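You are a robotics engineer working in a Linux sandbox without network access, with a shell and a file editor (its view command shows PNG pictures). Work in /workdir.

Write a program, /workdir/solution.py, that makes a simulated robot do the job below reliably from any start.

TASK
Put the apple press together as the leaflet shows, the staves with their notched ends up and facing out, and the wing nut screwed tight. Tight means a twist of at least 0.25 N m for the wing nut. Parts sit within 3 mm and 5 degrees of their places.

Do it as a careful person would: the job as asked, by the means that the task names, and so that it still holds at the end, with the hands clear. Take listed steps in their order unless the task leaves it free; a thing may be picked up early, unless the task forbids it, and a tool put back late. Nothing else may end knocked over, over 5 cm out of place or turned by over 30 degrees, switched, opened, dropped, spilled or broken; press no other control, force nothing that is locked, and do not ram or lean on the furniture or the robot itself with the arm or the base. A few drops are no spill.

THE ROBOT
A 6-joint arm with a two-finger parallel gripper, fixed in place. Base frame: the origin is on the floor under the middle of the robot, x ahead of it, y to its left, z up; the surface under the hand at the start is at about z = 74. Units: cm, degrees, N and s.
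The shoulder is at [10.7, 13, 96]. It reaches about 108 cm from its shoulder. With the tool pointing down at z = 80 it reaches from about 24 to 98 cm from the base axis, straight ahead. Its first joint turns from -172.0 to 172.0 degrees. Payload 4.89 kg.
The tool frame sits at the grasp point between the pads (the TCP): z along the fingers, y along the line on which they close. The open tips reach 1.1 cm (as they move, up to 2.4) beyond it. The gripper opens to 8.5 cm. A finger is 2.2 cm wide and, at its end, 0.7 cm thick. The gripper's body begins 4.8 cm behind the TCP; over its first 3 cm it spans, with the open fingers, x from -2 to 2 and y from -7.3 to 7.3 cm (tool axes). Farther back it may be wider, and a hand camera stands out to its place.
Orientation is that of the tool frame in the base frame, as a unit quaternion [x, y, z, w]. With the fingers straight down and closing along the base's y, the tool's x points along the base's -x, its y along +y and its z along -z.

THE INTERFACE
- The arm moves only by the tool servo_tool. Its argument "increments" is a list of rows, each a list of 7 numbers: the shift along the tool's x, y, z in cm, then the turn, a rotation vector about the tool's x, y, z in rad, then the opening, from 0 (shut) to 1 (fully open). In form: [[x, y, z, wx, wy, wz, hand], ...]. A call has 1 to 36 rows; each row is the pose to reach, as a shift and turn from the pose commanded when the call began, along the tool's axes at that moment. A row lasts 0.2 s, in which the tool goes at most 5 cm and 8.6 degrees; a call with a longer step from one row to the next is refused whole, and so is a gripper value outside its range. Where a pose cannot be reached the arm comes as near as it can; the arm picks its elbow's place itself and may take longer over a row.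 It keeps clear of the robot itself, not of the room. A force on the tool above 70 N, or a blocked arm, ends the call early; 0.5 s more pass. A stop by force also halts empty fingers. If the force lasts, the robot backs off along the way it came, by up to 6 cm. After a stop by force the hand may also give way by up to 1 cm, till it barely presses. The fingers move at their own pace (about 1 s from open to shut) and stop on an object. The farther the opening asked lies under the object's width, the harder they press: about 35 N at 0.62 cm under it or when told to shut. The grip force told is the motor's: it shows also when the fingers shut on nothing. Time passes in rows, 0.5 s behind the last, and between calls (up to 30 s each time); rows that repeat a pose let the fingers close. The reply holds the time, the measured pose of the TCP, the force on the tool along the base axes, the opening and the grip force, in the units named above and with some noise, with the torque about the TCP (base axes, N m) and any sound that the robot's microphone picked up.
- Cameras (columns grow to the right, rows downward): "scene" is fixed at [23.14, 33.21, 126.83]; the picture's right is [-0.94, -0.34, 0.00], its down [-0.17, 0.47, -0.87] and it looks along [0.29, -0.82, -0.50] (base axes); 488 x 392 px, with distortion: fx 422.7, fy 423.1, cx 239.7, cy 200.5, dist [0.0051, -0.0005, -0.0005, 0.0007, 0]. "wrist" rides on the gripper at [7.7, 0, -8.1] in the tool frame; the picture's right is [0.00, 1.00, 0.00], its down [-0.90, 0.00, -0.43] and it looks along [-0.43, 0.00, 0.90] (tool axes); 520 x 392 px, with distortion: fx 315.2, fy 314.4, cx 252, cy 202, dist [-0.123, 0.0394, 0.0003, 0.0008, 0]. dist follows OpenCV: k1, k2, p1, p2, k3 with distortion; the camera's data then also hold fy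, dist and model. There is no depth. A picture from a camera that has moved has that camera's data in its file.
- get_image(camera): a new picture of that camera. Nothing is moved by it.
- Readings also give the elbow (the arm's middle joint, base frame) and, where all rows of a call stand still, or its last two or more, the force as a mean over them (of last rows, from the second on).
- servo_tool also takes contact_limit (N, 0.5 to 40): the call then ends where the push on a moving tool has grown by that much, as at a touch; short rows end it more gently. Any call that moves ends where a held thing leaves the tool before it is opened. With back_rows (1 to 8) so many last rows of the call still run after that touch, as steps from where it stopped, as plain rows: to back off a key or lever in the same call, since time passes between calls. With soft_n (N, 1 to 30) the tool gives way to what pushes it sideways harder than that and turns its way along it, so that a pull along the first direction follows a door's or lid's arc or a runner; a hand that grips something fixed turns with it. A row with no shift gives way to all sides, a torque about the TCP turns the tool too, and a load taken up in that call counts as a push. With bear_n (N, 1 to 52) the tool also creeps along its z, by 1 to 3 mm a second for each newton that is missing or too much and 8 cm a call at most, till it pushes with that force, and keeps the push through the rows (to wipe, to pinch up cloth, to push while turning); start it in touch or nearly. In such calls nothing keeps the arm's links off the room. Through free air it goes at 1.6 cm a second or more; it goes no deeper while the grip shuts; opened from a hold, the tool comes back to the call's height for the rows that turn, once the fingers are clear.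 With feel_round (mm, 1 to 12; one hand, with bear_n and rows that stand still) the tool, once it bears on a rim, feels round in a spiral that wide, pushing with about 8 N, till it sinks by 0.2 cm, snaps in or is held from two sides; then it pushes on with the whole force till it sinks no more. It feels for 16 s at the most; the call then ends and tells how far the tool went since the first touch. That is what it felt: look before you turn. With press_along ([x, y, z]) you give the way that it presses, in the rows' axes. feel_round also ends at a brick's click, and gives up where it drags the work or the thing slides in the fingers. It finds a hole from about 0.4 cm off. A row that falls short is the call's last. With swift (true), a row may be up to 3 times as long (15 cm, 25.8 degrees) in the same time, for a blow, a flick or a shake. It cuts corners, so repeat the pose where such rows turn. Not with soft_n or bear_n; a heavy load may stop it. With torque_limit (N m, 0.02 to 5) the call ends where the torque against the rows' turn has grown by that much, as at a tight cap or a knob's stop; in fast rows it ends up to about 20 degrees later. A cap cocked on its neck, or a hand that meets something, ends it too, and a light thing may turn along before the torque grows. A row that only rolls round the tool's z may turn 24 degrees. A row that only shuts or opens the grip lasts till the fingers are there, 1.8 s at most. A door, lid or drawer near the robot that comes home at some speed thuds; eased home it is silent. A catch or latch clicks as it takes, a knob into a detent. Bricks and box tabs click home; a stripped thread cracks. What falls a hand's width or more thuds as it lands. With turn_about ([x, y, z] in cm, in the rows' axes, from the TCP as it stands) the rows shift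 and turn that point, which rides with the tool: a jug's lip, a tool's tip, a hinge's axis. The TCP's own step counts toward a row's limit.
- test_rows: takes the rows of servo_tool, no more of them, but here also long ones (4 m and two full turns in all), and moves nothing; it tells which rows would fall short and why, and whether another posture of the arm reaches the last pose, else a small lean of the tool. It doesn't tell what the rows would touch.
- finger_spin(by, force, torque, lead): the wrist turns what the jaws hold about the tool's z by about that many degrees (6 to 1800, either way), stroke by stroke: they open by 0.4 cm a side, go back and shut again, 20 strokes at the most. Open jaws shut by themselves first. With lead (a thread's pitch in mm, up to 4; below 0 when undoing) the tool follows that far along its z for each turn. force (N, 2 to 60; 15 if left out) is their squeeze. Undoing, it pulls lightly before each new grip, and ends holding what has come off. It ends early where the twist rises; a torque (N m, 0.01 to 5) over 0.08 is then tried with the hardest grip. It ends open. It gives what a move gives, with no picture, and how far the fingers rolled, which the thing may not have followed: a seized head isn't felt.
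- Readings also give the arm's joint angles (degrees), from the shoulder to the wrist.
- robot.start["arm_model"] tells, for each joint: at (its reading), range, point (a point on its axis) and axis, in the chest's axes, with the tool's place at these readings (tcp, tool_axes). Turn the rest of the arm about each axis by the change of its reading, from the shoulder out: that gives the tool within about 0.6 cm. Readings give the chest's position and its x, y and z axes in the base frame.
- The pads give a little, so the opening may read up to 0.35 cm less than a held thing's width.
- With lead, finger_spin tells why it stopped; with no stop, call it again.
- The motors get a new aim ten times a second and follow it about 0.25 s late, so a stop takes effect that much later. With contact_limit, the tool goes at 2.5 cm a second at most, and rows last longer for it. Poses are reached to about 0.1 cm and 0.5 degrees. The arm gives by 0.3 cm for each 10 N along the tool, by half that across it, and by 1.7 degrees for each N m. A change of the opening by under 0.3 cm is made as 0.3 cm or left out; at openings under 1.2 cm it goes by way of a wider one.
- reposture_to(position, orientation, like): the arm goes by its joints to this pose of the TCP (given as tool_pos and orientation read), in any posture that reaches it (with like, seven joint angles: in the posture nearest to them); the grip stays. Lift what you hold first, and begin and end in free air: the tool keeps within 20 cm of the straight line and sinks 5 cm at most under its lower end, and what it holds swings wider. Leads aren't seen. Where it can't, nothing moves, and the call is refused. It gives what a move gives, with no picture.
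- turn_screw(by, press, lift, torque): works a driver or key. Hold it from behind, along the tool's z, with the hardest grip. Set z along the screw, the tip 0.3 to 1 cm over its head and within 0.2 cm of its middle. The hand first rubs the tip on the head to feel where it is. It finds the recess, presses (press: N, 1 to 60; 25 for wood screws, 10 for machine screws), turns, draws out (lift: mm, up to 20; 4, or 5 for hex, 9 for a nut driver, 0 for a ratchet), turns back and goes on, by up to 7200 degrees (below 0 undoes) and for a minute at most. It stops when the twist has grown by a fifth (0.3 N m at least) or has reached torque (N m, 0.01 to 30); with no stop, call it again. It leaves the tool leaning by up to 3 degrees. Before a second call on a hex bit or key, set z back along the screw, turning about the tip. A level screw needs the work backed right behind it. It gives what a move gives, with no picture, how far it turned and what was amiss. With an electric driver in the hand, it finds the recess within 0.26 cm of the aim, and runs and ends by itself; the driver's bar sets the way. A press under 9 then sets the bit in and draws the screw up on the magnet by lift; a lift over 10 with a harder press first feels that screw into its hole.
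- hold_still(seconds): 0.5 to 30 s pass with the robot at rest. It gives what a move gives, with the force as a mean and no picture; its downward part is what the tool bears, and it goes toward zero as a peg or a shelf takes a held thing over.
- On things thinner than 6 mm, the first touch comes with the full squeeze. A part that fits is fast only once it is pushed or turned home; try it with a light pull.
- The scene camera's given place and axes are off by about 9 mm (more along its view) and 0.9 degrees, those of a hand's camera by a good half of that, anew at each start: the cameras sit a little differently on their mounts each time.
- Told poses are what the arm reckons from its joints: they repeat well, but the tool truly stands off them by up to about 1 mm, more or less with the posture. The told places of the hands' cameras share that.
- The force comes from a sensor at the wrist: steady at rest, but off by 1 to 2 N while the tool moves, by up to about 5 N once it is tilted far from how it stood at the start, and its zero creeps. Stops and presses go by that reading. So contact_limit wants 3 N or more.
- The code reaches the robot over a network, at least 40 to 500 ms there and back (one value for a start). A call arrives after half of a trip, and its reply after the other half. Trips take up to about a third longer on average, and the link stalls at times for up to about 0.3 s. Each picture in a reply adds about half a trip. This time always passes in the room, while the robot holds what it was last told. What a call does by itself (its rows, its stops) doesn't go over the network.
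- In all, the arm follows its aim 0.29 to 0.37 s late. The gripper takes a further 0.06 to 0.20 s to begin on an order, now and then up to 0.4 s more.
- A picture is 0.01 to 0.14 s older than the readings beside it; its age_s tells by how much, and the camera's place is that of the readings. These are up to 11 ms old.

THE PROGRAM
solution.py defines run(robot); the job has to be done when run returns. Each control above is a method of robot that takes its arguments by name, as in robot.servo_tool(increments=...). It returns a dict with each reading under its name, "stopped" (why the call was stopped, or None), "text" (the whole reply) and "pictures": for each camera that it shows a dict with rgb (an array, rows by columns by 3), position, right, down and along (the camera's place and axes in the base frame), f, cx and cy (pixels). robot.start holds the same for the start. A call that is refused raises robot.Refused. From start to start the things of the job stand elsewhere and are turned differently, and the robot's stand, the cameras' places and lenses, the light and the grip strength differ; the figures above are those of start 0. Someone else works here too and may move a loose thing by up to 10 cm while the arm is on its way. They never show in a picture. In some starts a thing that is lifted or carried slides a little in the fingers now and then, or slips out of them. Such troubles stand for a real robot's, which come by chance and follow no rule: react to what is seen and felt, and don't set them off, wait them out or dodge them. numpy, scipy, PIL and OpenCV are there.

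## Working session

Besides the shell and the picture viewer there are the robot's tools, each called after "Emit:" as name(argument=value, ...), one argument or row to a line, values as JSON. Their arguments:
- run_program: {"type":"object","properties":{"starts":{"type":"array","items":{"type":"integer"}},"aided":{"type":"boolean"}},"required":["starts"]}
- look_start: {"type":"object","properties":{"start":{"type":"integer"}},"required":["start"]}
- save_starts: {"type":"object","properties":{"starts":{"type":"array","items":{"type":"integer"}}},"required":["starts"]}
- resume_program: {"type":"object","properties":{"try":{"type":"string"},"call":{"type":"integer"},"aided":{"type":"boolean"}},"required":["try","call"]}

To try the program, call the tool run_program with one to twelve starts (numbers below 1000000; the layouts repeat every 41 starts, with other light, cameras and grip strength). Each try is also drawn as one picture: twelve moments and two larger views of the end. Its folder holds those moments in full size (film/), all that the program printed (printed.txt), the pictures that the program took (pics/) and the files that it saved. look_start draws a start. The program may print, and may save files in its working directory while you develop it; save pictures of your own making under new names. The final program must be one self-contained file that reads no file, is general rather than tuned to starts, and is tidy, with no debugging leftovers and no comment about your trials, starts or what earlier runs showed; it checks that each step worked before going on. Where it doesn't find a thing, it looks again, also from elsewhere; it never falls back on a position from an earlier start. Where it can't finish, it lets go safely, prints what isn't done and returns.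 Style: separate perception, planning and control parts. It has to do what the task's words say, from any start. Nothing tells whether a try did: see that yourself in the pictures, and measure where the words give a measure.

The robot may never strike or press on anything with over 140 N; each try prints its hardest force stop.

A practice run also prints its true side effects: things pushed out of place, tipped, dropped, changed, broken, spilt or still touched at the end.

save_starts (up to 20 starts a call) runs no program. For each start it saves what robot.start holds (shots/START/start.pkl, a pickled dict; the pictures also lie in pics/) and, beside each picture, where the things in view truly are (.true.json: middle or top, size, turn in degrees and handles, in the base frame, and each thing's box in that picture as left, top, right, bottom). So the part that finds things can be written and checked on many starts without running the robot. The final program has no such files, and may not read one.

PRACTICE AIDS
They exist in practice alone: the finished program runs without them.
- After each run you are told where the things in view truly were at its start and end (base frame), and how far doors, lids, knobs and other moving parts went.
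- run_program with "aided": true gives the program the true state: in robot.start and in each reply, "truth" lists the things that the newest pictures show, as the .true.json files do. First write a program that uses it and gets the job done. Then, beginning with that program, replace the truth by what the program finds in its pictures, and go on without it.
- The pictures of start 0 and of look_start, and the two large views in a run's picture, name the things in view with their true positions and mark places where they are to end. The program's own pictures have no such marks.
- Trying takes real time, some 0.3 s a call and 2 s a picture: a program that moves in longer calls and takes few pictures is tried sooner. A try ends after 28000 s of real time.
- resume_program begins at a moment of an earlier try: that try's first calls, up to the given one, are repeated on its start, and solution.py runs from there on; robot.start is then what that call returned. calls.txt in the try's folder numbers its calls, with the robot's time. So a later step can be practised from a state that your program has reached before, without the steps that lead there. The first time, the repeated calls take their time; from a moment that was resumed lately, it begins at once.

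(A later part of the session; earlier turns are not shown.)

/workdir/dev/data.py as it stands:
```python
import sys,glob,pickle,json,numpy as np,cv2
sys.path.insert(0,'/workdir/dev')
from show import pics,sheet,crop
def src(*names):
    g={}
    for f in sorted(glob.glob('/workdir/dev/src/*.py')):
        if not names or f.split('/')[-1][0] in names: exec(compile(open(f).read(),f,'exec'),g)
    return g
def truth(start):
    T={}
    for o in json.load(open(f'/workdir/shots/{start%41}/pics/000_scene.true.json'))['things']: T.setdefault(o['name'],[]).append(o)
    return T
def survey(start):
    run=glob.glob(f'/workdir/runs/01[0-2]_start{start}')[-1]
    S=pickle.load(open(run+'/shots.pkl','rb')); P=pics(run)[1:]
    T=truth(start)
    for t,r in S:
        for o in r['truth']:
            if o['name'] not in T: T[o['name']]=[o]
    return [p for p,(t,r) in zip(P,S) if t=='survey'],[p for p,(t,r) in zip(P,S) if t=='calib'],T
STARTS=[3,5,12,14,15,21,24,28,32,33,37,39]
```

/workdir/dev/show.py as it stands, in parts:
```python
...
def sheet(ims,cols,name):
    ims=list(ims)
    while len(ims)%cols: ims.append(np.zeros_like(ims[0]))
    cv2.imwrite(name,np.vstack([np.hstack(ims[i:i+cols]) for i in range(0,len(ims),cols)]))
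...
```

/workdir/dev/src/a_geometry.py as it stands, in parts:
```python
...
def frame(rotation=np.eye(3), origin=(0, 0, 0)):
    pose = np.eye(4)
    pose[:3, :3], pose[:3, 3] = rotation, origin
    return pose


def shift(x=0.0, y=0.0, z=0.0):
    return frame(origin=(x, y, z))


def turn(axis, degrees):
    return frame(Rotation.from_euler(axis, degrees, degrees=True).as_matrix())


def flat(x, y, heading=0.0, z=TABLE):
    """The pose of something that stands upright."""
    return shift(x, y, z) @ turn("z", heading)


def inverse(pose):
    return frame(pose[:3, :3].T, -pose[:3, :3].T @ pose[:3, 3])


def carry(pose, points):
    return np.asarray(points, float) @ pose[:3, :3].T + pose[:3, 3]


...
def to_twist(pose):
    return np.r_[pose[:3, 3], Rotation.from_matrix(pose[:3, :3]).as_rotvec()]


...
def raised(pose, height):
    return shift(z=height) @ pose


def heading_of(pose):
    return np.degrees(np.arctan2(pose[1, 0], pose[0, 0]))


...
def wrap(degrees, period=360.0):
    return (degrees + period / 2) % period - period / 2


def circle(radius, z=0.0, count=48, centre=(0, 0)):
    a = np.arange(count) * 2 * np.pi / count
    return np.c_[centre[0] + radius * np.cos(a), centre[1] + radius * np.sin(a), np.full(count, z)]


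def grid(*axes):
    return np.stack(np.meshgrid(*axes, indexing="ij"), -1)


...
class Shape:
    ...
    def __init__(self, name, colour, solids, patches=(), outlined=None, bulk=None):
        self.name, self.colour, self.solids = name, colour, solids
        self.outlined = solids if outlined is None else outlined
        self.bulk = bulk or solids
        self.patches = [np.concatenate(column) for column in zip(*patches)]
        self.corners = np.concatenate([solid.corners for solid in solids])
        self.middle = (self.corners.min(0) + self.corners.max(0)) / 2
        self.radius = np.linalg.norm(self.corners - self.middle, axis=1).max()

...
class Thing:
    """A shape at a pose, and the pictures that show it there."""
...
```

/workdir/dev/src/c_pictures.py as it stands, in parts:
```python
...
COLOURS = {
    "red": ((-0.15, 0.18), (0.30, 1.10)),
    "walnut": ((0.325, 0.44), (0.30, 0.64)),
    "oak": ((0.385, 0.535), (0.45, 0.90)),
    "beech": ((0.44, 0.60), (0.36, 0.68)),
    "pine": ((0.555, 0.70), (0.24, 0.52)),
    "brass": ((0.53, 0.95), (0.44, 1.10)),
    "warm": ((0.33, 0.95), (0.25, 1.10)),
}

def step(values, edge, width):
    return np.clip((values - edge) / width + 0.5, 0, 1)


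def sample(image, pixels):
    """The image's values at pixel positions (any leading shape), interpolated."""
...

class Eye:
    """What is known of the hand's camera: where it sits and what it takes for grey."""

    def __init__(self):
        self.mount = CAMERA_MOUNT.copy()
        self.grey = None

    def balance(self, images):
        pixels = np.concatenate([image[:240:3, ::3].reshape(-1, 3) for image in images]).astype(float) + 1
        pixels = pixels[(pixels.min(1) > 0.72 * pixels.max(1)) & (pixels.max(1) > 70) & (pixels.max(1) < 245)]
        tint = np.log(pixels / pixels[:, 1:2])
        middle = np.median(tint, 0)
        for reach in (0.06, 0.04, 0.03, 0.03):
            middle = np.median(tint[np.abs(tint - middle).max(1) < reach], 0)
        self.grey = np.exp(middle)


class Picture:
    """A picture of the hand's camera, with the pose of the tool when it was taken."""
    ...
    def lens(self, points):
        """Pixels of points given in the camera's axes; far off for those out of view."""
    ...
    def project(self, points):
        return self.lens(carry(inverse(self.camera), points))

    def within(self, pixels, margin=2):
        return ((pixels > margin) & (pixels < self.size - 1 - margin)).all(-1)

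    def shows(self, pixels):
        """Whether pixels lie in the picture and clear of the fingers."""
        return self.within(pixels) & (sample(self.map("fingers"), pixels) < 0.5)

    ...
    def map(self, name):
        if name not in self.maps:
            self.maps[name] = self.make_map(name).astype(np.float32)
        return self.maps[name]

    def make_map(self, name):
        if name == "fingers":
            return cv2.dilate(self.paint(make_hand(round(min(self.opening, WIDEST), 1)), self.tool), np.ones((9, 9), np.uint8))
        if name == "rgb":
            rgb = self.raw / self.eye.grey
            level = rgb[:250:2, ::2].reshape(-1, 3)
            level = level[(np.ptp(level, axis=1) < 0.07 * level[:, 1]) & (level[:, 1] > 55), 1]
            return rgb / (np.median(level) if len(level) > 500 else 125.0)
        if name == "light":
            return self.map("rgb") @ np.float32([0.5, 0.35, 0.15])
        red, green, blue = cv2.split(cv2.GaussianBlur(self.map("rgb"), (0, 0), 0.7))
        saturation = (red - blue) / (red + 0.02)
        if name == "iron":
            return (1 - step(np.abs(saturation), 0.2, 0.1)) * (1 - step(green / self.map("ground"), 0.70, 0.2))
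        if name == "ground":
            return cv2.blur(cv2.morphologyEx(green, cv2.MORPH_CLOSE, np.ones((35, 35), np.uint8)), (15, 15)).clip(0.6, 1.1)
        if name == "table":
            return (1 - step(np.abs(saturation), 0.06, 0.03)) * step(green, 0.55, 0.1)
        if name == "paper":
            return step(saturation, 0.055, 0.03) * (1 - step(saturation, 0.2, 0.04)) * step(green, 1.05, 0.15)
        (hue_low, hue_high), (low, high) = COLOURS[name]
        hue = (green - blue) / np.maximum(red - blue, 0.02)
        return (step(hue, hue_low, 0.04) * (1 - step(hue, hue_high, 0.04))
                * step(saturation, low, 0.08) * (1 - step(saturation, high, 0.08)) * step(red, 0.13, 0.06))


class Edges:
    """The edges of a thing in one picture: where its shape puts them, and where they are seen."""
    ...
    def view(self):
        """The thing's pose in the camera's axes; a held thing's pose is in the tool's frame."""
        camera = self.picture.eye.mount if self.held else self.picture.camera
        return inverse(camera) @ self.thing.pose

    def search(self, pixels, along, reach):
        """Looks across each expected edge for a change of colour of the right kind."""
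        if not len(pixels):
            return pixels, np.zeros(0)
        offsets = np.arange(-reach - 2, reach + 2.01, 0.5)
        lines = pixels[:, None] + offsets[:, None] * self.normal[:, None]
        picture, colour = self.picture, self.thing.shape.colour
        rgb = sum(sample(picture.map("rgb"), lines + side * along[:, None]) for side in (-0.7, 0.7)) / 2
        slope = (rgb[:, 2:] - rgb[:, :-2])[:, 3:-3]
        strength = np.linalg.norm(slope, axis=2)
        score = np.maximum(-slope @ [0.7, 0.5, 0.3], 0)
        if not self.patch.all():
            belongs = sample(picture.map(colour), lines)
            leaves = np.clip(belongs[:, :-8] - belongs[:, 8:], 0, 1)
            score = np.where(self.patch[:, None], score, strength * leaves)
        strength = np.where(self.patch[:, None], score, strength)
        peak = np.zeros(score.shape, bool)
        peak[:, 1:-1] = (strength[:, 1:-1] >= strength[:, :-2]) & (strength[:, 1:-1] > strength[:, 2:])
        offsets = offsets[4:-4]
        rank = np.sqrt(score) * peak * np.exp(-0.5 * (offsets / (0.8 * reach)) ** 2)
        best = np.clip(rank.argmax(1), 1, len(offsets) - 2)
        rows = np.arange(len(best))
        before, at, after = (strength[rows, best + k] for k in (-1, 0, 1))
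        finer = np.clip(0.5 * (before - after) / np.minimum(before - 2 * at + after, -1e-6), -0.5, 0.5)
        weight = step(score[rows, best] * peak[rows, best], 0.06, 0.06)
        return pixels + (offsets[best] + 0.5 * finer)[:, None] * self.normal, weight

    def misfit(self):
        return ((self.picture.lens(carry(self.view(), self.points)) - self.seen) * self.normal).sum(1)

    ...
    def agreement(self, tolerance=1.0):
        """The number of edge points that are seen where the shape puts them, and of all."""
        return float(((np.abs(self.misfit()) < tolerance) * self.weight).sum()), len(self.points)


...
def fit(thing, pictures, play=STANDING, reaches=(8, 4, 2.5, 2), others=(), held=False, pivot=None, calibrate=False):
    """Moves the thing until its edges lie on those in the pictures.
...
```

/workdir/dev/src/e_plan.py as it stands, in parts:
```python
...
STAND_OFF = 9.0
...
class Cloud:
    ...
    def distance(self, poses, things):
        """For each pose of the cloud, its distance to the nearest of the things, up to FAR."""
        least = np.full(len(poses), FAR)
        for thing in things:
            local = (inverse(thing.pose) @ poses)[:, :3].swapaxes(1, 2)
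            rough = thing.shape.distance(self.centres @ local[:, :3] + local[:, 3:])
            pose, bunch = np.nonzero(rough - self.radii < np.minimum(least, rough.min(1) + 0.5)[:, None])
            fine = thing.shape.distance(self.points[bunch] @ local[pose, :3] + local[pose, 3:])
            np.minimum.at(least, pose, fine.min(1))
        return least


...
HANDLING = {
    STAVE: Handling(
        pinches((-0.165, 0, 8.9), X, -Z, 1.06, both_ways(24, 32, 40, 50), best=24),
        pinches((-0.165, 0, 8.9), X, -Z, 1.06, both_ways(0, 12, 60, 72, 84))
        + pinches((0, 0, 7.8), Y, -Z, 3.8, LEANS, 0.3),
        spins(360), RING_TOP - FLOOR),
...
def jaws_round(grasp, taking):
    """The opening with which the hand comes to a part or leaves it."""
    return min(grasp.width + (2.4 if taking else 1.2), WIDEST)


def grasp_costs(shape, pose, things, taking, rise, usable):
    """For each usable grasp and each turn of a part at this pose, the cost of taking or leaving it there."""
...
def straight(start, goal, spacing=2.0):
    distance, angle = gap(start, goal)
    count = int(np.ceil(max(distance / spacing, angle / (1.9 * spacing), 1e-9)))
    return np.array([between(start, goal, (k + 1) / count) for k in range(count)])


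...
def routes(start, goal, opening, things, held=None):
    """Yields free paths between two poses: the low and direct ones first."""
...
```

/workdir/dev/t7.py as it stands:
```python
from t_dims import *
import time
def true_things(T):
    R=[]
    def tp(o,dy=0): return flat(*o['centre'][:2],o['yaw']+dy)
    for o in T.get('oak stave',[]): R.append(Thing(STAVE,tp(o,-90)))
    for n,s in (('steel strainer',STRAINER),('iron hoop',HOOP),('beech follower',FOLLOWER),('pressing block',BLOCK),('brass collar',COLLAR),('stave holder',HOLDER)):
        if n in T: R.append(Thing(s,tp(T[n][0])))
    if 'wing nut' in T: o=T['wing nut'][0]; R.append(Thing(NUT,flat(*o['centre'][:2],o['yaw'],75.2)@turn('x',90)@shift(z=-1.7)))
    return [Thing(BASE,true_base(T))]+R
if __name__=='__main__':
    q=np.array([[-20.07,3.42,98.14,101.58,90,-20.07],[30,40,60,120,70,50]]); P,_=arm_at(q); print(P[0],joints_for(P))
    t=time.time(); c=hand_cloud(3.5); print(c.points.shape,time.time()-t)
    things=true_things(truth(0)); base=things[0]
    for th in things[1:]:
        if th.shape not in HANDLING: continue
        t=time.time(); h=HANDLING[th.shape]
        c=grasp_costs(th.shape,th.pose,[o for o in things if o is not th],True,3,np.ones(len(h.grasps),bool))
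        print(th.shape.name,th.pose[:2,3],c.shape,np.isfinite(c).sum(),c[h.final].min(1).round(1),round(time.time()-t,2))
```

```bash
cd /workdir/dev; sed -i 's/np.minimum(least, rough.min(1) + 0.5)\[:, None\])/np.minimum(least, (rough + self.radii).min(1) + 1e-6)[:, None])/' src/e_plan.py
cat > src/f_arm.py <<'EOF'
# =============================================================================
# Control: moving the arm and working the gripper
# =============================================================================


class Setback(Exception):
    """A step did not come off; it may be tried again."""


class Arm:
    """The robot's arm.  It keeps the pose last commanded, since all rows count from there."""

    def __init__(self, robot):
        self.robot, self.reading, self.eye = robot, robot.start, Eye()
        self.aim, self.jaws = self.pose, WIDEST

    @property
    def pose(self):
        return frame(Rotation.from_quat(self.reading["orientation"]).as_matrix(), self.reading["tool_pos"])

    @property
    def opening(self):
        return self.reading["opening"]

    def rows(self, poses):
        return [[*map(float, to_twist(inverse(self.aim) @ pose)), self.jaws / WIDEST] for pose in poses]

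    def follow(self, poses, **options):
        """Goes through the poses; returns why it was stopped, if it was."""
        for first in range(0, len(poses), 20):
            batch = poses[first:first + 20]
            self.reading = self.robot.servo_tool(increments=self.rows(batch), **options)
            if self.reading["stopped"]:
                self.aim = self.pose
                return self.reading["stopped"]
            self.aim = batch[-1]
        return None

    def can_follow(self, poses):
        picked = np.unique(np.linspace(0, len(poses) - 1, 30).astype(int))
        return "would fall short" not in self.robot.test_rows(increments=self.rows(poses[picked]))

    def glide(self, pose, spacing=2.0, **options):
        return self.follow(straight(self.aim, pose, spacing), **options)

    def set_jaws(self, opening):
        self.jaws = float(np.clip(opening, 0, WIDEST))
        return self.follow([self.aim] * 2)

    def force(self):
        """The force on the tool at rest."""
        self.reading = self.robot.hold_still(seconds=0.5)
        return np.array(self.reading["mean force"], float)

    def picture(self):
        return Picture(self.robot.get_image(camera="wrist")["pictures"]["wrist"], self.eye, self.opening)
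EOF
cat > build.py <<'EOF'
import glob,sys
"""usage: build.py [extra dev files]"""
parts=[open(f).read().rstrip('\n') for f in sorted(glob.glob('/workdir/dev/src/*.py'))+sys.argv[1:]]
open('/workdir/solution.py','w').write('\n\n\n'.join(parts)+'\n')
EOF
cat > x_common.py <<'EOF'
import pickle
np.set_printoptions(precision=2,suppress=True,linewidth=170)
def by_name(truth):
    T={}
    for o in truth: T.setdefault(o['name'],[]).append(o)
    return T
def true_things(T):
    R=[]
    def tp(o,dy=0): return flat(*o['centre'][:2],o['yaw']+dy)
    if 'press base' in T: R.append(Thing(BASE,tp(T['press base'][0],-90)@shift(x=-1.15)))
    for o in T.get('oak stave',[]): R.append(Thing(STAVE,tp(o,-90)))
    for n,s in (('steel strainer',STRAINER),('iron hoop',HOOP),('beech follower',FOLLOWER),('pressing block',BLOCK),('brass collar',COLLAR),('stave holder',HOLDER)):
        if n in T: R.append(Thing(s,tp(T[n][0])))
    if 'wing nut' in T: o=T['wing nut'][0]; R.append(Thing(NUT,flat(*o['centre'][:2],o['yaw'],75.2)@turn('x',90)@shift(z=-1.7)))
    return R
def overlay(name,pic,things,held=(),others=(),k=2.5):
    E=[Edges(pic,t,2,others,False) for t in things]+[Edges(pic,t,2,(),True) for t in held]
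    im=cv2.resize(pic.raw[:,:,::-1].copy(),None,fx=k,fy=k,interpolation=cv2.INTER_CUBIC)
    for e in E:
        if not len(e.points): continue
        for p,r,w in zip(pic.lens(carry(e.view(),e.points)),np.abs(e.misfit()),e.weight):
            cv2.circle(im,tuple(np.round(((p+.5)*k-.5)*8).astype(int).tolist()),8,(0,255,0) if r<1 and w>.5 else (255,0,255),-1,cv2.LINE_AA,3)
    cv2.imwrite(name+'.jpg',im)
def off(a,b):
    d=inverse(a)@b; t=to_twist(d); return np.r_[b[:3,3]-a[:3,3],np.degrees(a[:3,:3]@t[3:])]
def view_pose(at,distance,heading,dip):
    camera=shift(*at)@turn('z',heading+90)@turn('x',90+dip)@shift(z=-distance)
    return camera@inverse(CAMERA_MOUNT)
EOF
cat > x1.py <<'EOF'
def run(robot):
    arm=Arm(robot); things=true_things(by_name(robot.start['truth'])); base=things[0]
    arm.eye.balance([robot.start['pictures']['wrist']['rgb']])
    def go(goal,held=None,skip=()):
        path=next(routes(arm.aim,goal,arm.jaws if held is None else arm.opening,[t for t in things if t not in skip],held))
        print('go',len(path),arm.can_follow(path),arm.follow(path),off(goal,arm.pose))
    def say(tag):
        r=arm.reading; print(tag,r['t'],r['stopped'],off(arm.aim,arm.pose),r['contact_force'],r.get('mean force'),r['wrist_torque'],r['opening'],r['grip_force'])
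    c=base.pose[:3,3]+[0,0,5]; a=np.degrees(np.arctan2(c[1],c[0]-6)); P=[]
    for az,el,d in ((-95,70,33),(0,50,34),(95,70,33)):
        go(view_pose(c,d,a+az,el)); P.append(arm.picture())
    print(fit(base,P,reaches=(12,8,5,3,2,2),calibrate=True),base.pose[:3,3],heading_of(base.pose))
    def do(part,goals,tag):
        h=HANDLING[part.shape]; others=[t for t in things if t is not part]
        ct=grasp_costs(part.shape,part.pose,others,True,3,h.final)
        cg=np.array([grasp_costs(part.shape,g,others,False,h.entry+1.5,h.final) for g in goals])
        tot=ct.min(1)+cg.min(2); gi,k=np.unravel_index(tot.argmin(),tot.shape); print(tag,'cost',tot.min(),k,gi)
        g=h.grasps[k]; hold=h.turns[ct[k].argmin()]@g.pose; dest=goals[gi]@h.turns[cg[gi,k].argmin()]@g.pose@inverse(hold)
        arm.jaws=jaws_round(g,True); go(part.pose@hold@shift(z=-STAND_OFF))
        p=arm.picture(); was=part.pose.copy(); print('fit',fit(part,[p],others=things),off(was,part.pose)); overlay(tag+'_look',p,[part],others=things)
        arm.glide(part.pose@hold@shift(z=-1.5)); arm.glide(part.pose@hold,0.5); say('at')
        at=arm.pose
        arm.set_jaws(0); say('shut'); print(arm.reading['text'])
        held=Thing(part.shape,inverse(at)@part.pose); things.remove(part)
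        arm.glide(raised(arm.aim,3),1); say('up')
        p=arm.picture(); was=held.pose.copy(); print('held',fit(held,[p],np.array([.3,.05,.3,.01,.05,.01]),held=True,pivot=inverse(held.pose)[:3,3]),off(was,held.pose)); overlay(tag+'_held',p,[],[held])
        goal=dest@inverse(held.pose); above=raised(goal,h.entry+1.5)
        go(above,held)
        p=arm.picture(); was=held.pose.copy(); print('held',fit(held,[p],np.array([.3,.05,.3,.01,.05,.01]),held=True,pivot=inverse(held.pose)[:3,3]),off(was,held.pose))
        b=Thing(BASE,base.pose.copy()); oth=things+[Thing(held.shape,p.tool@held.pose)]; print('base',fit(b,[p],others=oth[1:]),off(base.pose,b.pose)); overlay(tag+'_above',p,[b],[held],oth[1:])
        goal=dest@inverse(held.pose)
        arm.glide(raised(goal,h.entry+0.5),0.5); say('near')
        for i in range(2):
            e=raised(goal,h.entry+0.5)@inverse(arm.pose); goal2=e@arm.aim; arm.glide(goal2); print('  left',off(raised(goal,h.entry+0.5),arm.pose))
        print('F',arm.force())
        arm.glide(raised(arm.aim,-h.entry-1.0),0.4,contact_limit=5); say('down'); print(arm.reading['text']); print('F',arm.force(),'short',off(goal,arm.pose))
        overlay(tag+'_down',arm.picture(),[base],[held])
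        if arm.pose[2,3]-goal[2,3]>0.8:
            print('missed'); return False
        arm.set_jaws(jaws_round(g,False)); arm.glide(arm.aim@shift(z=-STAND_OFF)); part.pose=dest; things.append(part)
        overlay(tag+'_left',arm.picture(),[part]); return True
    if not do([t for t in things if t.shape is STRAINER][0],[raised(base.pose,FLOOR)],'str'): return
    pockets=[base.pose@turn('z',45*k)@shift(STAVE_MIDDLE,0,FLOOR) for k in range(8)]
    for i,s in enumerate([t for t in things if t.shape is STAVE][:3]):
        if not do(s,pockets[i:i+1],'st%d'%i): return
EOF
python3 build.py x_common.py x1.py; python3 - <<'EOF'
import sys; sys.path.insert(0,'/workdir'); sys.path.insert(0,'/workdir/dev')
import solution as S, lib0, numpy as np
print(S.view_pose([50,-20,80],33,40,60)); print(lib0.view_pose([50,-20,80],33,40,60))
EOF
```

```text
[[ -0.76  -0.64   0.06  43.71]
 [ -0.64   0.77   0.05 -25.28]
 [ -0.08   0.    -1.   101.17]
 [  0.     0.     0.     1.  ]]
(array([ 43.71, -25.28, 101.17]), array([[-0.76, -0.64,  0.06],
       [-0.64,  0.77,  0.05],
       [-0.08,  0.  , -1.  ]]))
```

Emit:
run_program(
  starts=[0],
  aided=true,
)

```text
start 0: the program ran to its end; ended at 46 s after 28 calls; force stops 0; side effects: none; picture: runs/011_start0/film.png
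truly, at the start (base frame, cm): press base middle [42.8, -50.6, 84.0], turned -87.0 degrees; oak stave middle [63.9, -5.3, 79.5], turned 178.0 degrees; oak stave middle [30.9, -35.3, 79.5], turned 139.0 degrees; oak stave middle [71.0, -21.6, 79.5], turned -147.0 degrees; oak stave middle [53.4, -63.9, 79.5], turned 16.0 degrees; oak stave middle [42.0, -34.1, 79.5], turned -80.0 degrees; oak stave middle [65.1, -33.9, 79.5], turned 36.0 degrees; oak stave middle [35.2, -11.9, 79.5], turned 49.0 degrees; oak stave middle [45.7, -18.5, 79.5], turned 165.0 degrees; steel strainer middle [63.6, -44.2, 75.2], turned 86.0 degrees; iron hoop middle [36.7, -83.2, 74.9], turned -157.0 degrees; beech follower middle [65.9, -75.0, 78.6], turned -47.0 degrees; pressing block middle [35.8, -22.8, 75.2], turned -95.0 degrees; brass collar middle [45.4, -25.5, 74.6], turned -110.0 degrees; wing nut middle [48.1, -6.2, 75.2], turned -160.0 degrees; stave holder middle [56.0, -23.0, 75.3], turned -90.0 degrees
truly, at the end (base frame, cm): press base middle [42.8, -50.6, 84.0], turned -88.0 degrees; oak stave middle [63.9, -5.3, 79.5], turned 178.0 degrees; oak stave middle [30.9, -35.3, 79.5], turned 139.0 degrees; oak stave middle [71.0, -21.6, 79.5], turned -147.0 degrees; oak stave middle [53.4, -63.9, 79.5], turned 16.0 degrees; oak stave middle [42.0, -34.1, 79.5], turned -80.0 degrees; oak stave middle [65.1, -33.9, 79.5], turned 36.0 degrees; oak stave middle [35.2, -11.9, 79.5], turned 49.0 degrees; oak stave middle [45.7, -18.5, 79.5], turned 165.0 degrees; steel strainer middle [69.7, -50.1, 75.2], turned 86.0 degrees; iron hoop middle [36.7, -83.2, 74.9], turned -157.0 degrees; beech follower middle [65.9, -75.0, 78.6], turned -47.0 degrees; pressing block middle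 [35.8, -22.8, 75.2], turned -95.0 degrees; brass collar middle [45.4, -25.5, 74.6], turned -110.0 degrees; wing nut middle [48.1, -6.2, 75.2], turned -160.0 degrees; stave holder middle [56.0, -23.0, 75.3], turned -90.0 degrees
go 26 True None [ 0.01  0.04 -0.01  0.22  0.04 -0.03]
go 18 True None [-0.02 -0.01  0.03 -0.04  0.04  0.01]
go 18 True None [-0.02 -0.    0.03  0.09  0.1  -0.03]
0.933771352424228 [ 43.8  -50.46  74.  ] -177.51229710382492
str cost 1.9616826301772146 2 0
go 13 True None [-0.01 -0.01  0.04  0.15 -0.02  0.05]
fit 1.0 [-0.1   0.01  0.    0.    0.   -0.55]
at 27.6 None [0.   0.03 0.01 0.08 0.06 0.12] [-2.0, -2.0, 1.1] None [0.09, -0.19, -0.16] 4.84 0.0
shut 30.0 None [ 0.   -0.    0.02  0.08  0.06  0.12] [-2.1, -2.3, 1.3] [-2.17, -2.19, 1.38] [0.1, -0.2, -0.17] 0.0 26.9
t: 30.0
tool_pos: [63.45, -44.91, 77.17]
orientation: [-0.642, 0.694, 0.222, 0.239]
contact_force: [-2.1, -2.3, 1.3]
mean force: [-2.17, -2.19, 1.38]
wrist_torque: [0.1, -0.2, -0.17]
opening: 0.0
grip_force: 26.9
joint angles: [-56.1, 59.8, 0.0, 54.3, 82.4, 67.5, -148.1]
elbow: [27.1, -30.11, 117.4]
joints allow a turn about the tool's z of: [320.0, -20.0]
chest position: [0.02, 0.0, 95.99]
chest axes: [[1.0, 0.0, 0.0], [0.0, 1.0, 0.0], [0.0, 0.0, 1.0]]
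up 31.8 None [-0.03  0.02  0.02  0.08  0.06  0.12] [-2.4, -1.5, 0.8] None [0.07, -0.22, -0.2] 0.0 27.1
held 0.06286862248418022 [-0.14 -0.   -0.13  0.02  0.99  0.01]
go 14 True None [-0.02 -0.03 -0.02  0.16  0.12  0.14]
held 0.15195230687054517 [ 0.09  0.05 -0.05 -0.24  1.09  0.36]
base 0.8615384615384616 [-0.03  0.03  0.   -0.    0.   -0.54]
near 38.3 None [ 0.02  0.   -0.01 -0.11 -0.12  0.06] [-2.4, -2.3, 1.4] None [0.08, -0.22, -0.15] 0.0 26.5
  left [-0.02  0.03  0.   -0.04 -0.21  0.04]
  left [ 0.03 -0.03 -0.02  0.2   0.31 -0.02]
F [-2.63 -1.94  1.26]
down 43.7 stopped in row 5: the force on the tool changed by as much as was asked; the commanded pose now lies on the row's line, as far along as the tool got [0. 0. 0. 0. 0. 0.] [-2.5, -2.6, 2.0] None [0.09, -0.24, -0.17] 0.0 26.1
t: 43.7
tool_pos: [43.71, -51.24, 96.49]
orientation: [-0.589, 0.731, 0.216, 0.268]
contact_force: [-2.5, -2.6, 2.0]
wrist_torque: [0.09, -0.24, -0.17]
opening: 0.0
grip_force: 26.1
joint angles: [-73.0, 39.8, 0.0, 61.6, 65.0, 71.5, -156.8]
elbow: [14.59, -25.8, 128.7]
joints allow a turn about the tool's z of: [330.0, -10.0]
chest position: [0.02, 0.0, 95.99]
chest axes: [[1.0, 0.0, 0.0], [0.0, 1.0, 0.0], [0.0, 0.0, 1.0]]
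stopped in row 5: the force on the tool changed by as much as was asked; the commanded pose now lies on the row's line, as far along as the tool got
F [-2.65 -2.21  1.67] short [ 0.03 -0.06 17.13  0.2   0.31 -0.02]
missed
```

```bash
cd /workdir/dev; cat > t8.py <<'EOF'
from t_dims import *
P,C,T=survey(12)
sheet([p['rgb'][:,:,::-1] for p in P],3,'/workdir/v/a.png')
EOF
python3 t8.py
```

```text
(no output)
```

View /workdir/v/a.png

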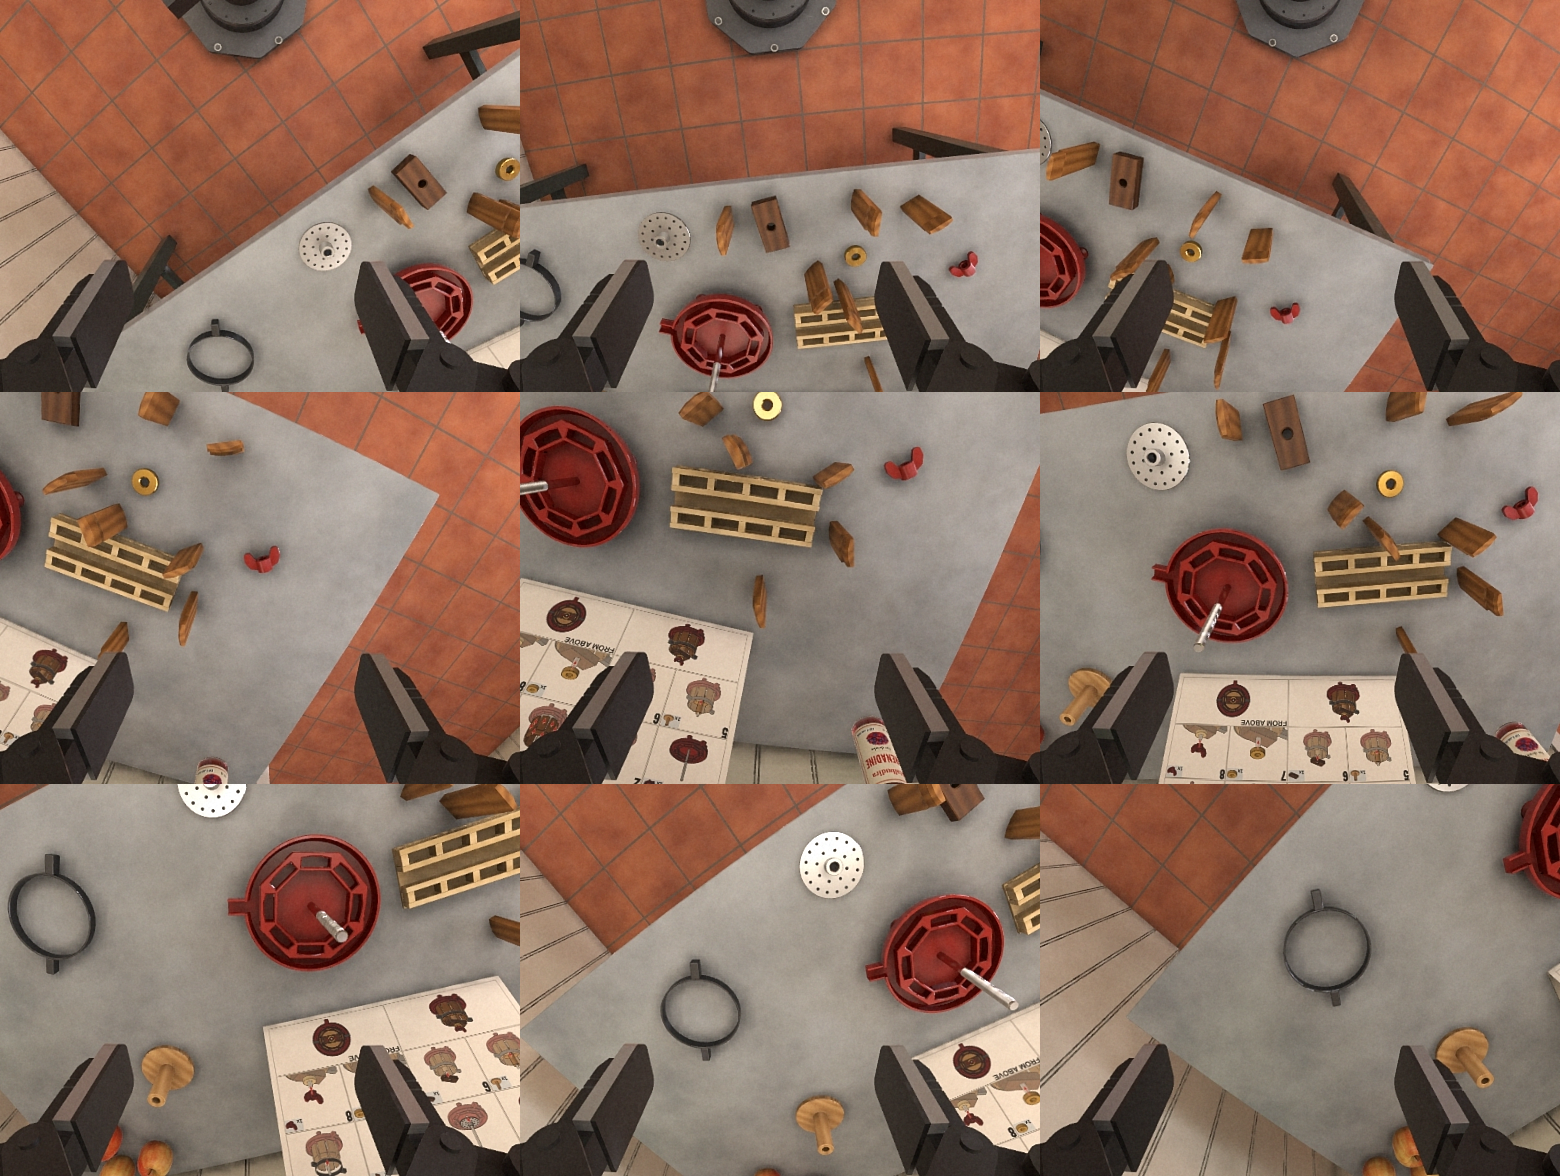

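```bash
cd /workdir/dev; python3 - <<'EOF'
s=open('src/c_pictures.py').read()
old=s[s.index("        if name == \"iron\":"):s.index("        (hue_low, hue_high), (low, high) = COLOURS[name]")]
new='''        grey = 1 - step(np.abs(saturation), 0.2, 0.1)
        if name == "iron":
            ground = cv2.blur(cv2.morphologyEx(green, cv2.MORPH_CLOSE, np.ones((35, 35), np.uint8)), (15, 15))
            return grey * (1 - step(green / ground.clip(0.6, 1.1), 0.70, 0.2))
        if name == "steel":
            return grey * cv2.dilate(dark_spots(green), np.ones((5, 5), np.uint8))
        if name == "table":
            return (1 - step(np.abs(saturation), 0.06, 0.03)) * step(green, 0.55, 0.1)
        if name == "paper":
            return step(saturation, 0.055, 0.03) * (1 - step(saturation, 0.2, 0.04)) * step(green, 1.05, 0.15)
        if name == "empty":
            return np.maximum(self.map("table"), cv2.erode(self.map("floor"), np.ones((3, 3), np.uint8)))
'''
s=s.replace(old,new)
s=s.replace('''        if name == "light":
            return self.map("rgb") @ np.float32([0.5, 0.35, 0.15])
''','')
s=s.replace('''    "warm": ((0.33, 0.95), (0.25, 1.10)),
''','''    "floor": ((0.20, 0.335), (0.40, 0.80)),
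''').replace('''"brass": ((0.53, 0.95), (0.44, 1.10)),''','''"brass": ((0.53, 1.10), (0.20, 1.10)),''')
s=s.replace('''class Eye:''','''def dark_spots(image):
    """Where the image has small round dark spots."""
    logarithm, found = np.log(image + 0.1), 0
    for size in (0.8, 2.0, 3.5):
        smooth = cv2.GaussianBlur(logarithm, (0, 0), size)
        xx, yy, xy = (cv2.Sobel(smooth, -1, a, b) / 4 for a, b in ((2, 0), (0, 2), (1, 1)))
        found = np.maximum(found, (size ** 2 + 1) * ((xx + yy) / 2 - 1.5 * np.hypot((xx - yy) / 2, xy)))
    return step(found, 0.04, 0.04)


class Eye:''')
s=s.replace('''            score = np.where(self.patch[:, None], score, strength * leaves)
''','''            outline = strength * leaves
            if colour == "iron":
                outline = np.maximum(outline, slope.mean(2))
            score = np.where(self.patch[:, None], score, outline)
''')
open('src/c_pictures.py','w').write(s)
EOF
cat > src/d_find.py <<'EOF'
# =============================================================================
# Perception: finding things on the table
# =============================================================================

CELL = 0.5
LAYERS = np.array([0.4, 1.1, 1.9, 3.2, 5.0, 7.0, 8.8, 10.3])


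def resting(shape, tilt=np.eye(4)):
    """The shape, tilted so, on the table with its middle over the origin."""
    middle, lowest = carry(tilt, shape.middle), carry(tilt, shape.corners)[:, 2].min()
    return shift(-middle[0], -middle[1], TABLE - lowest) @ tilt


class Volume:
    """A grid over a stretch of the table, and where each of its points lies in some pictures."""

    def __init__(self, pictures, low, high, layers=LAYERS, cell=CELL):
        self.low, self.cell, self.layers = np.array(low, float), cell, layers
        self.points = grid(*(np.arange(a, b, cell) for a, b in zip(low, high)), [TABLE])[:, :, 0].astype(np.float32)
        self.views, self.made = [], {}
        for picture in pictures:
            rough = self.points[::8, ::8]
            inside = np.any([picture.within(picture.project(rough + z * UP), -60) for z in layers[[0, -1]]], 0)
            if inside.any():
                window = tuple(slice(max(8 * index.min() - 8, 0), 8 * index.max() + 8) for index in np.nonzero(inside))
                pixels = np.array([picture.project(self.points[window] + z * UP) for z in layers], np.float32)
                self.views.append((picture, (slice(None), *window), pixels, picture.shows(pixels)))
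        self.count = self.votes(lambda picture: np.ones(picture.size[::-1], np.float32))

    def votes(self, map_of):
        """At each point, the sum over the pictures of a map's value."""
        total = np.zeros((len(self.layers), *self.points.shape[:2]), np.float32)
        for picture, window, pixels, shown in self.views:
            total[window] += sample(map_of(picture), pixels) * shown
        return total

    def evidence(self, colour):
        """Near 1 where all pictures show the colour; below zero where they show the bare table."""
        if colour not in self.made:
            votes = self.votes(lambda picture: picture.map(colour))
            if colour != "steel":
                votes -= self.votes(lambda picture: picture.map("empty") * (1 - picture.map(colour)))
            self.made[colour] = votes / (self.count + 0.3)
        return self.made[colour]

    def candidates(self, shape, rest, headings, count):
        """The likeliest poses of a shape that lies on the table as rest says."""
        evidence = self.evidence(shape.colour)
        span = np.arange(-1, 1.001, 1 / np.ceil((shape.radius + 2) / self.cell))
        span *= self.cell / (span[1] - span[0])
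        scores = np.zeros((len(headings), *evidence.shape[1:]), np.float32)
        for score, heading in zip(scores, headings):
            around = carry(inverse(turn("z", heading) @ rest), grid(span, span, TABLE + self.layers))
            distance = shape.distance(around)
            inside = (distance < 0.15) & (distance > -3.0)
            shell = (distance > 0.8) & (distance < 2.0) & inside.any((0, 1))
            for k in np.nonzero(inside.any((0, 1)))[0]:
                score += cv2.filter2D(evidence[k], -1, np.float32(inside[..., k] / inside.sum()))
                score -= cv2.filter2D(evidence[k].clip(0), -1, np.float32(0.7 * shell[..., k] / shell.sum()))
        best, found = scores.max(0), []
        peaks = np.argwhere((best == ndimage.maximum_filter(best, 5)) & (best > 0.08))
        for i, j in peaks[np.argsort(-best[tuple(peaks.T)])][:count]:
            found.append(flat(*self.points[i, j, :2], headings[scores[:, i, j].argmax()], 0) @ rest)
        return found


def support(thing, pictures, others=()):
    """How many edge points are seen where the thing's pose puts them, and how many should be."""
    return np.sum([Edges(picture, thing, 2, others).agreement() for picture in pictures] + [(0, 0)], axis=0)


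def in_view(thing, pictures):
    return [picture for picture in pictures if picture.within(picture.project(thing.middle), -40)]


def spun(pose, shape, degrees):
    """The pose turned about the upright through the shape's middle."""
    middle = shift(*carry(pose, shape.middle))
    return middle @ turn("z", degrees) @ inverse(middle) @ pose


def best_fit(shape, poses, pictures, others=(), reaches=(5, 3, 2)):
    """Fits the shape from each pose; returns the best thing, and the share of its edges that is seen."""
    fits = []
    for pose in poses:
        thing = Thing(shape, pose)
        thing.pictures = in_view(thing, pictures)
        share = fit(thing, thing.pictures, reaches=reaches, others=others) if thing.pictures else 0
        fits.append((thing, share))
    return max(fits, key=lambda found: found[1], default=(None, 0))


def overlaps(thing, others):
    inner = (thing.shape.corners + thing.shape.middle) / 2
    points = carry(thing.pose, np.r_[inner, thing.shape.middle[None]])
    return any(other.shape.distance(carry(inverse(other.pose), points)).min() < -0.1 for other in others)


LOOKS = {
    BASE: (360, range(0, 360, 45)),
    LEAFLET: (360, (0,)),
    HOLDER: (180, (0,)),
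    STRAINER: (10, (0, 11, 22, 33)),
    HOOP: (180, (0,)),
    FOLLOWER: (10, (0,)),
    BLOCK: (180, (0,)),
    COLLAR: (10, (0,)),
    NUT: (360, (0, 180)),
    STAVE: (180, (0, 180)),
}


def find(shape, volume, pictures, others, number=1, rests=None, least=0.4):
    """Finds up to a number of things of one shape that are not among the others."""
    period, spins = LOOKS[shape]
    found = []
    for rest in rests or [resting(shape)]:
        for pose in volume.candidates(shape, rest, np.arange(0, period, 10), 2 * number + 3):
            if not overlaps(Thing(shape, pose), others):
                found.append(best_fit(shape, [spun(pose, shape, a) for a in spins], pictures, others))
    kept = []
    for thing, share in sorted(found, key=lambda pair: -pair[1]):
        print('   cand',shape.name,thing.middle.round(1),round(share,2)) if DEBUG else 0
        if share > least and len(kept) < number and not overlaps(thing, [*others, *kept]):
            kept.append(thing)
    return kept
DEBUG=False
EOF
cat > t9.py <<'EOF'
from t7 import *
import sys
g['DEBUG']=len(sys.argv)>1
for s in [int(a) for a in sys.argv[1:]] or STARTS:
    P,C,T=survey(s); eye=Eye(); eye.balance([p['rgb'] for p in P]); P=[Picture(c,eye,8.5) for c in P]; TT=true_things(T)
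    t=time.time(); V=Volume(P,(-10,-115),(120,115),cell=1.0,layers=LAYERS[:4])
    b=find(BASE,V,P,[],least=0)[0]; q=fit(b,b.pictures,reaches=(12,8,5,3,2,2),calibrate=True); 
    b,q=best_fit(BASE,[b.pose@turn('z',a) for a in range(0,360,45)],P); t1=time.time()-t
    V=Volume(P,(-10,-115),(120,115)); things=[b]; t2=time.time()-t
    for shape in (LEAFLET,HOLDER,FOLLOWER,BLOCK,HOOP,STRAINER,COLLAR,NUT,STAVE):
        things+=find(shape,V,P,things,8 if shape is STAVE else 1,[resting(NUT,turn('x',90))] if shape is NUT else None)
    out=[]
    for tt in TT:
        c=[x for x in things if x.shape is tt.shape]
        if not c: out.append(tt.shape.name+' MISSING'); continue
        x=min(c,key=lambda x:np.linalg.norm(x.middle-tt.middle)); d=np.linalg.norm(x.middle-tt.middle); a=wrap(heading_of(x.pose)-heading_of(tt.pose),{STRAINER:45,FOLLOWER:1,COLLAR:1,HOOP:180,BLOCK:180,HOLDER:180}.get(tt.shape,360))
        if d>0.3 or abs(a)>4: out.append(f'{tt.shape.name} {tt.middle[:2].round()} d={d:.1f} a={a:.0f}')
    print(s,round(q,2),len(things),len(TT),'t',round(t1,1),round(t2,1),round(time.time()-t,1),out)
EOF
python3 t9.py 12
```

```text
   cand base [ 80.  -18.9  82.8] 0.27
   cand leaflet [108.7 -10.4  87.2] 0.52
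   cand leaflet [120.8   0.6  87.2] 0.38
   cand leaflet [114.9 -24.5  87.2] 0.21
   cand leaflet [119.9  -9.5  87.2] 0.16
   cand leaflet [118.4 -24.2  87.2] 0.12
   cand stave holder [80.   7.  75.3] 0.18
   cand follower [114.8 -79.2  78.6] 0.27
   cand follower [79.4  6.6 78.6] 0.15
   cand follower [79.9  1.6 78.5] 0.12
   cand follower [80.  12.  78.6] 0.12
   cand follower [ 98.8 -49.8  78.5] 0.09
   cand block [58.2 -5.9 75.2] 0.31
   cand block [117.5 -72.8  75.2] 0.12
   cand block [114.8 -74.4  75.2] 0.06
   cand hoop [ 18.1 -11.   74.9] 0.42
   cand hoop [ 67.7 -54.4  74.9] 0.2
   cand hoop [115.9 -71.6  74.9] 0.17
   cand hoop [120.3 -76.8  74.9] 0.16
   cand hoop [114.8 -72.2  74.9] 0.14
   cand strainer [ 59.3 -24.5  75.1] 0.23
   cand strainer [ 60.5 -49.7  75.1] 0.12
   cand strainer [ 74.8 -59.   75.2] 0.12
   cand collar [115.  -75.1  74.6] 0.39
   cand collar [65.6  7.9 74.6] 0.27
   cand collar [83.  15.7 74.6] 0.25
   cand collar [83.  -1.7 74.6] 0.19
   cand collar [77.8 -1.7 74.6] 0.18
   cand stave [93.5 11.2 79.5] 0.66
   cand stave [73.5  5.7 79.5] 0.65
   cand stave [83.  20.8 79.5] 0.61
   cand stave [69.   0.6 79.5] 0.58
   cand stave [56.6  8.7 79.5] 0.57
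   cand stave [74.3 17.7 79.5] 0.54
   cand stave [58.4 18.3 79.5] 0.52
   cand stave [119.9 -60.4  79.5] 0.52
   cand stave [111.9 -72.3  79.5] 0.52
   cand stave [ 57.1 -12.8  79.5] 0.49
   cand stave [108.7 -70.9  79.5] 0.47
   cand stave [113.6 -79.4  79.5] 0.32
   cand stave [111.3 -80.3  79.5] 0.32
   cand stave [111.8 -72.5  79.5] 0.32
   cand stave [119.2 -75.1  79.5] 0.24
   cand stave [111.9 -82.   79.5] 0.22
   cand stave [ 97.9 -48.5  79.5] 0.08
   cand stave [119.4 -69.6  79.5] 0.05
12 0.9 11 16 t 2.2 2.6 17.2 ['base [ 80. -18.] d=2.3 a=-0', 'stave [74. 18.] d=0.3 a=179', 'stave [ 57. -13.] d=17.9 a=-46', 'stave [94. 11.] d=0.2 a=179', 'stave [73.  6.] d=0.2 a=-178', 'strainer MISSING', 'hoop [ 68. -56.] d=67.0 a=-69', 'follower MISSING', 'block MISSING', 'collar MISSING', 'stave holder MISSING', 'wing nut MISSING']
```

```bash
cd /workdir/dev; sed -i 's/self.corners = np.concatenate(\[solid.corners for solid in solids\])/self.corners = np.concatenate([solid.corners for solid in self.bulk])/' src/a_geometry.py; python3 t9.py 12 | awk '{printf "%s; ", $0}' | sed 's/   cand //g'; echo; python3 t9.py
```

```text
base [ 79.2 -18.7  83.9] 0.91; leaflet [109.8 -11.   87.2] 0.77; leaflet [122.4   0.6  87.2] 0.4; leaflet [119.8  -9.9  87.2] 0.08; leaflet [118.5  -3.8  87.2] 0.06; leaflet [  47.  -115.    87.2] 0; stave holder [81.   6.9 75.3] 0.4; follower [100.5 -50.9  78.5] 0.96; follower [116.7 -80.3  78.6] 0.2; follower [81.1 12.6 78.6] 0.18; follower [80.5  1.1 78.6] 0.16; follower [80.5  6.1 78.6] 0.13; block [58.9 -6.  75.2] 0.95; block [119.  -71.8  75.2] 0.18; block [117.3 -77.5  75.2] 0.11; hoop [ 67.9 -55.7  74.9] 0.95; hoop [ 17.7 -10.9  74.9] 0.5; hoop [118.1 -82.1  74.9] 0.26; hoop [118.6 -72.8  74.9] 0.15; hoop [117.5 -76.5  74.9] 0.05; strainer [ 59.7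 -25.   75.1] 1.0; collar [66.8  8.1 74.6] 0.86; collar [118.7 -76.5  74.6] 0.35; collar [78.  -1.9 74.6] 0.33; collar [84.2 -2.  74.6] 0.25; collar [84.  15.4 74.6] 0.14; wing nut [71.4 28.7 75.2] 0.94; stave [56.5  8.5 79.5] 0.99; stave [93.4 10.9 79.5] 0.97; stave [ 57.1 -13.   79.5] 0.97; stave [58.3 18.2 79.5] 0.96; stave [68.9  0.5 79.5] 0.96; stave [82.9 20.8 79.5] 0.95; stave [74.4 17.8 79.5] 0.94; stave [73.3  5.8 79.5] 0.93; stave [114.4 -73.3  79.5] 0.46; stave [111.  -72.   79.5] 0.29; stave [113.4 -81.8  79.5] 0.28; stave [117.2 -80.9  79.5] 0.28; stave [118.3 -74.4  79.5] 0.27; stave [118.9 -81.6  79.5] 0.26; stave [114.2 -83.4  79.5] 0.19; stave [119.3 -61.3  79.5] 0.1; stave [119.1 -69.4  79.5] 0.04; 12 0.94 16 16 t 2.3 2.7 17.4 ['stave holder MISSING']; 
3 0.94 17 16 t 1.9 2.2 17.9 []
5 0.78 16 16 t 2.2 2.5 18.6 ['base [ 46. -59.] d=0.4 a=0', 'stave [ 81. -59.] d=0.4 a=-4', 'stave [ 82. -44.] d=0.5 a=-1', 'stave [ 80. -32.] d=0.5 a=1', 'stave [ 59. -42.] d=0.5 a=-1', 'stave [ 60. -65.] d=0.5 a=-0', 'stave [ 64. -63.] d=0.4 a=-1', 'stave [ 76. -54.] d=0.5 a=1', 'stave [ 44. -38.] d=0.4 a=-0', 'strainer [ 38. -81.] d=0.3 a=1', 'hoop [ 24. -69.] d=0.3 a=0', 'follower [ 29. -99.] d=0.4 a=0', 'block [ 82. -24.] d=0.4 a=0', 'collar [ 37. -43.] d=0.3 a=-0', 'stave holder MISSING', 'wing nut [ 64. -34.] d=0.4 a=-1']
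12 0.94 16 16 t 2.1 2.4 16.8 ['stave holder MISSING']
14 0.93 17 16 t 2.0 2.3 14.8 []
15 0.25 12 16 t 1.7 2.1 16.6 ['base [65.  2.] d=93.8 a=160', 'stave [57. 11.] d=0.1 a=-179', 'stave [64. 22.] d=0.4 a=-1', 'stave [40. 10.] d=0.4 a=-179', 'stave [35. 12.] d=0.1 a=-13', 'stave [22. 15.] d=0.5 a=4', 'stave [36. 32.] d=0.3 a=-10', 'strainer MISSING', 'hoop MISSING', 'follower [ 94. -18.] d=0.3 a=0', 'block [ 50. -10.] d=0.4 a=0', 'stave holder MISSING', 'wing nut MISSING']
21 0.89 17 16 t 2.1 2.5 15.3 []
24 0.91 16 16 t 2.1 2.4 17.6 []
28 0.89 17 16 t 2.0 2.3 15.0 ['stave [ 54. -83.] d=0.9 a=-158', 'hoop [ -4. -52.] d=0.1 a=-8']
32 0.82 16 16 t 1.9 2.3 16.7 ['base [65.  2.] d=0.5 a=-0', 'stave [28. 10.] d=0.6 a=-1', 'stave [38. 22.] d=0.6 a=-25', 'stave [43. 10.] d=0.4 a=-1', 'stave [30. 25.] d=0.5 a=-4', 'stave [62. 18.] d=0.5 a=1', 'stave [74. 16.] d=0.5 a=-1', 'stave [48.  8.] d=0.5 a=-2', 'strainer [86. -5.] d=0.5 a=0', 'hoop [ 85. -34.] d=0.4 a=-1', 'follower [ 73. -18.] d=0.5 a=-0', 'block [48. -7.] d=0.5 a=-1', 'collar [54. 34.] d=0.4 a=-0', 'stave holder [49. 23.] d=0.5 a=-2', 'wing nut [41.  6.] d=0.4 a=0']
33 0.91 16 16 t 2.1 2.4 16.3 ['stave holder MISSING']
37 0.88 16 16 t 2.2 2.5 16.4 ['stave holder MISSING']
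39 0.91 16 16 t 2.3 2.6 18.0 ['stave [ 31. -36.] d=0.1 a=-18', 'stave holder MISSING']
```

```bash
cd /workdir/dev; cat > t8.py <<'EOF'
from t7 import *
P,C,T=survey(15)
eye=Eye(); eye.balance([p['rgb'] for p in P]); P=[Picture(c,eye,8.5) for c in P]; print(eye.grey)
ims=[]
for i in (1,2,4,5):
    p=P[i]; ims.append(p.raw[:,:,::-1]); ims.append((np.dstack([p.map('table'),p.map('pine'),p.map('red')])*255).astype(np.uint8)); ims.append((np.dstack([p.map('steel'),p.map('iron'),p.map('floor')])*255).astype(np.uint8))
sheet(ims,3,'/workdir/v/a.png')
EOF
python3 t8.py; python3 t9.py 15 | head -5
```

```text
[1.047 1.    0.942]
   cand base [56.1 94.4 83.9] 0.23
   cand base [64.9  2.  83.9] 0.21
   cand base [61.1 92.  84. ] 0.19
   cand leaflet [89.6 21.6 87.2] 0.29
   cand leaflet [93.2 71.7 87.2] 0.08
```

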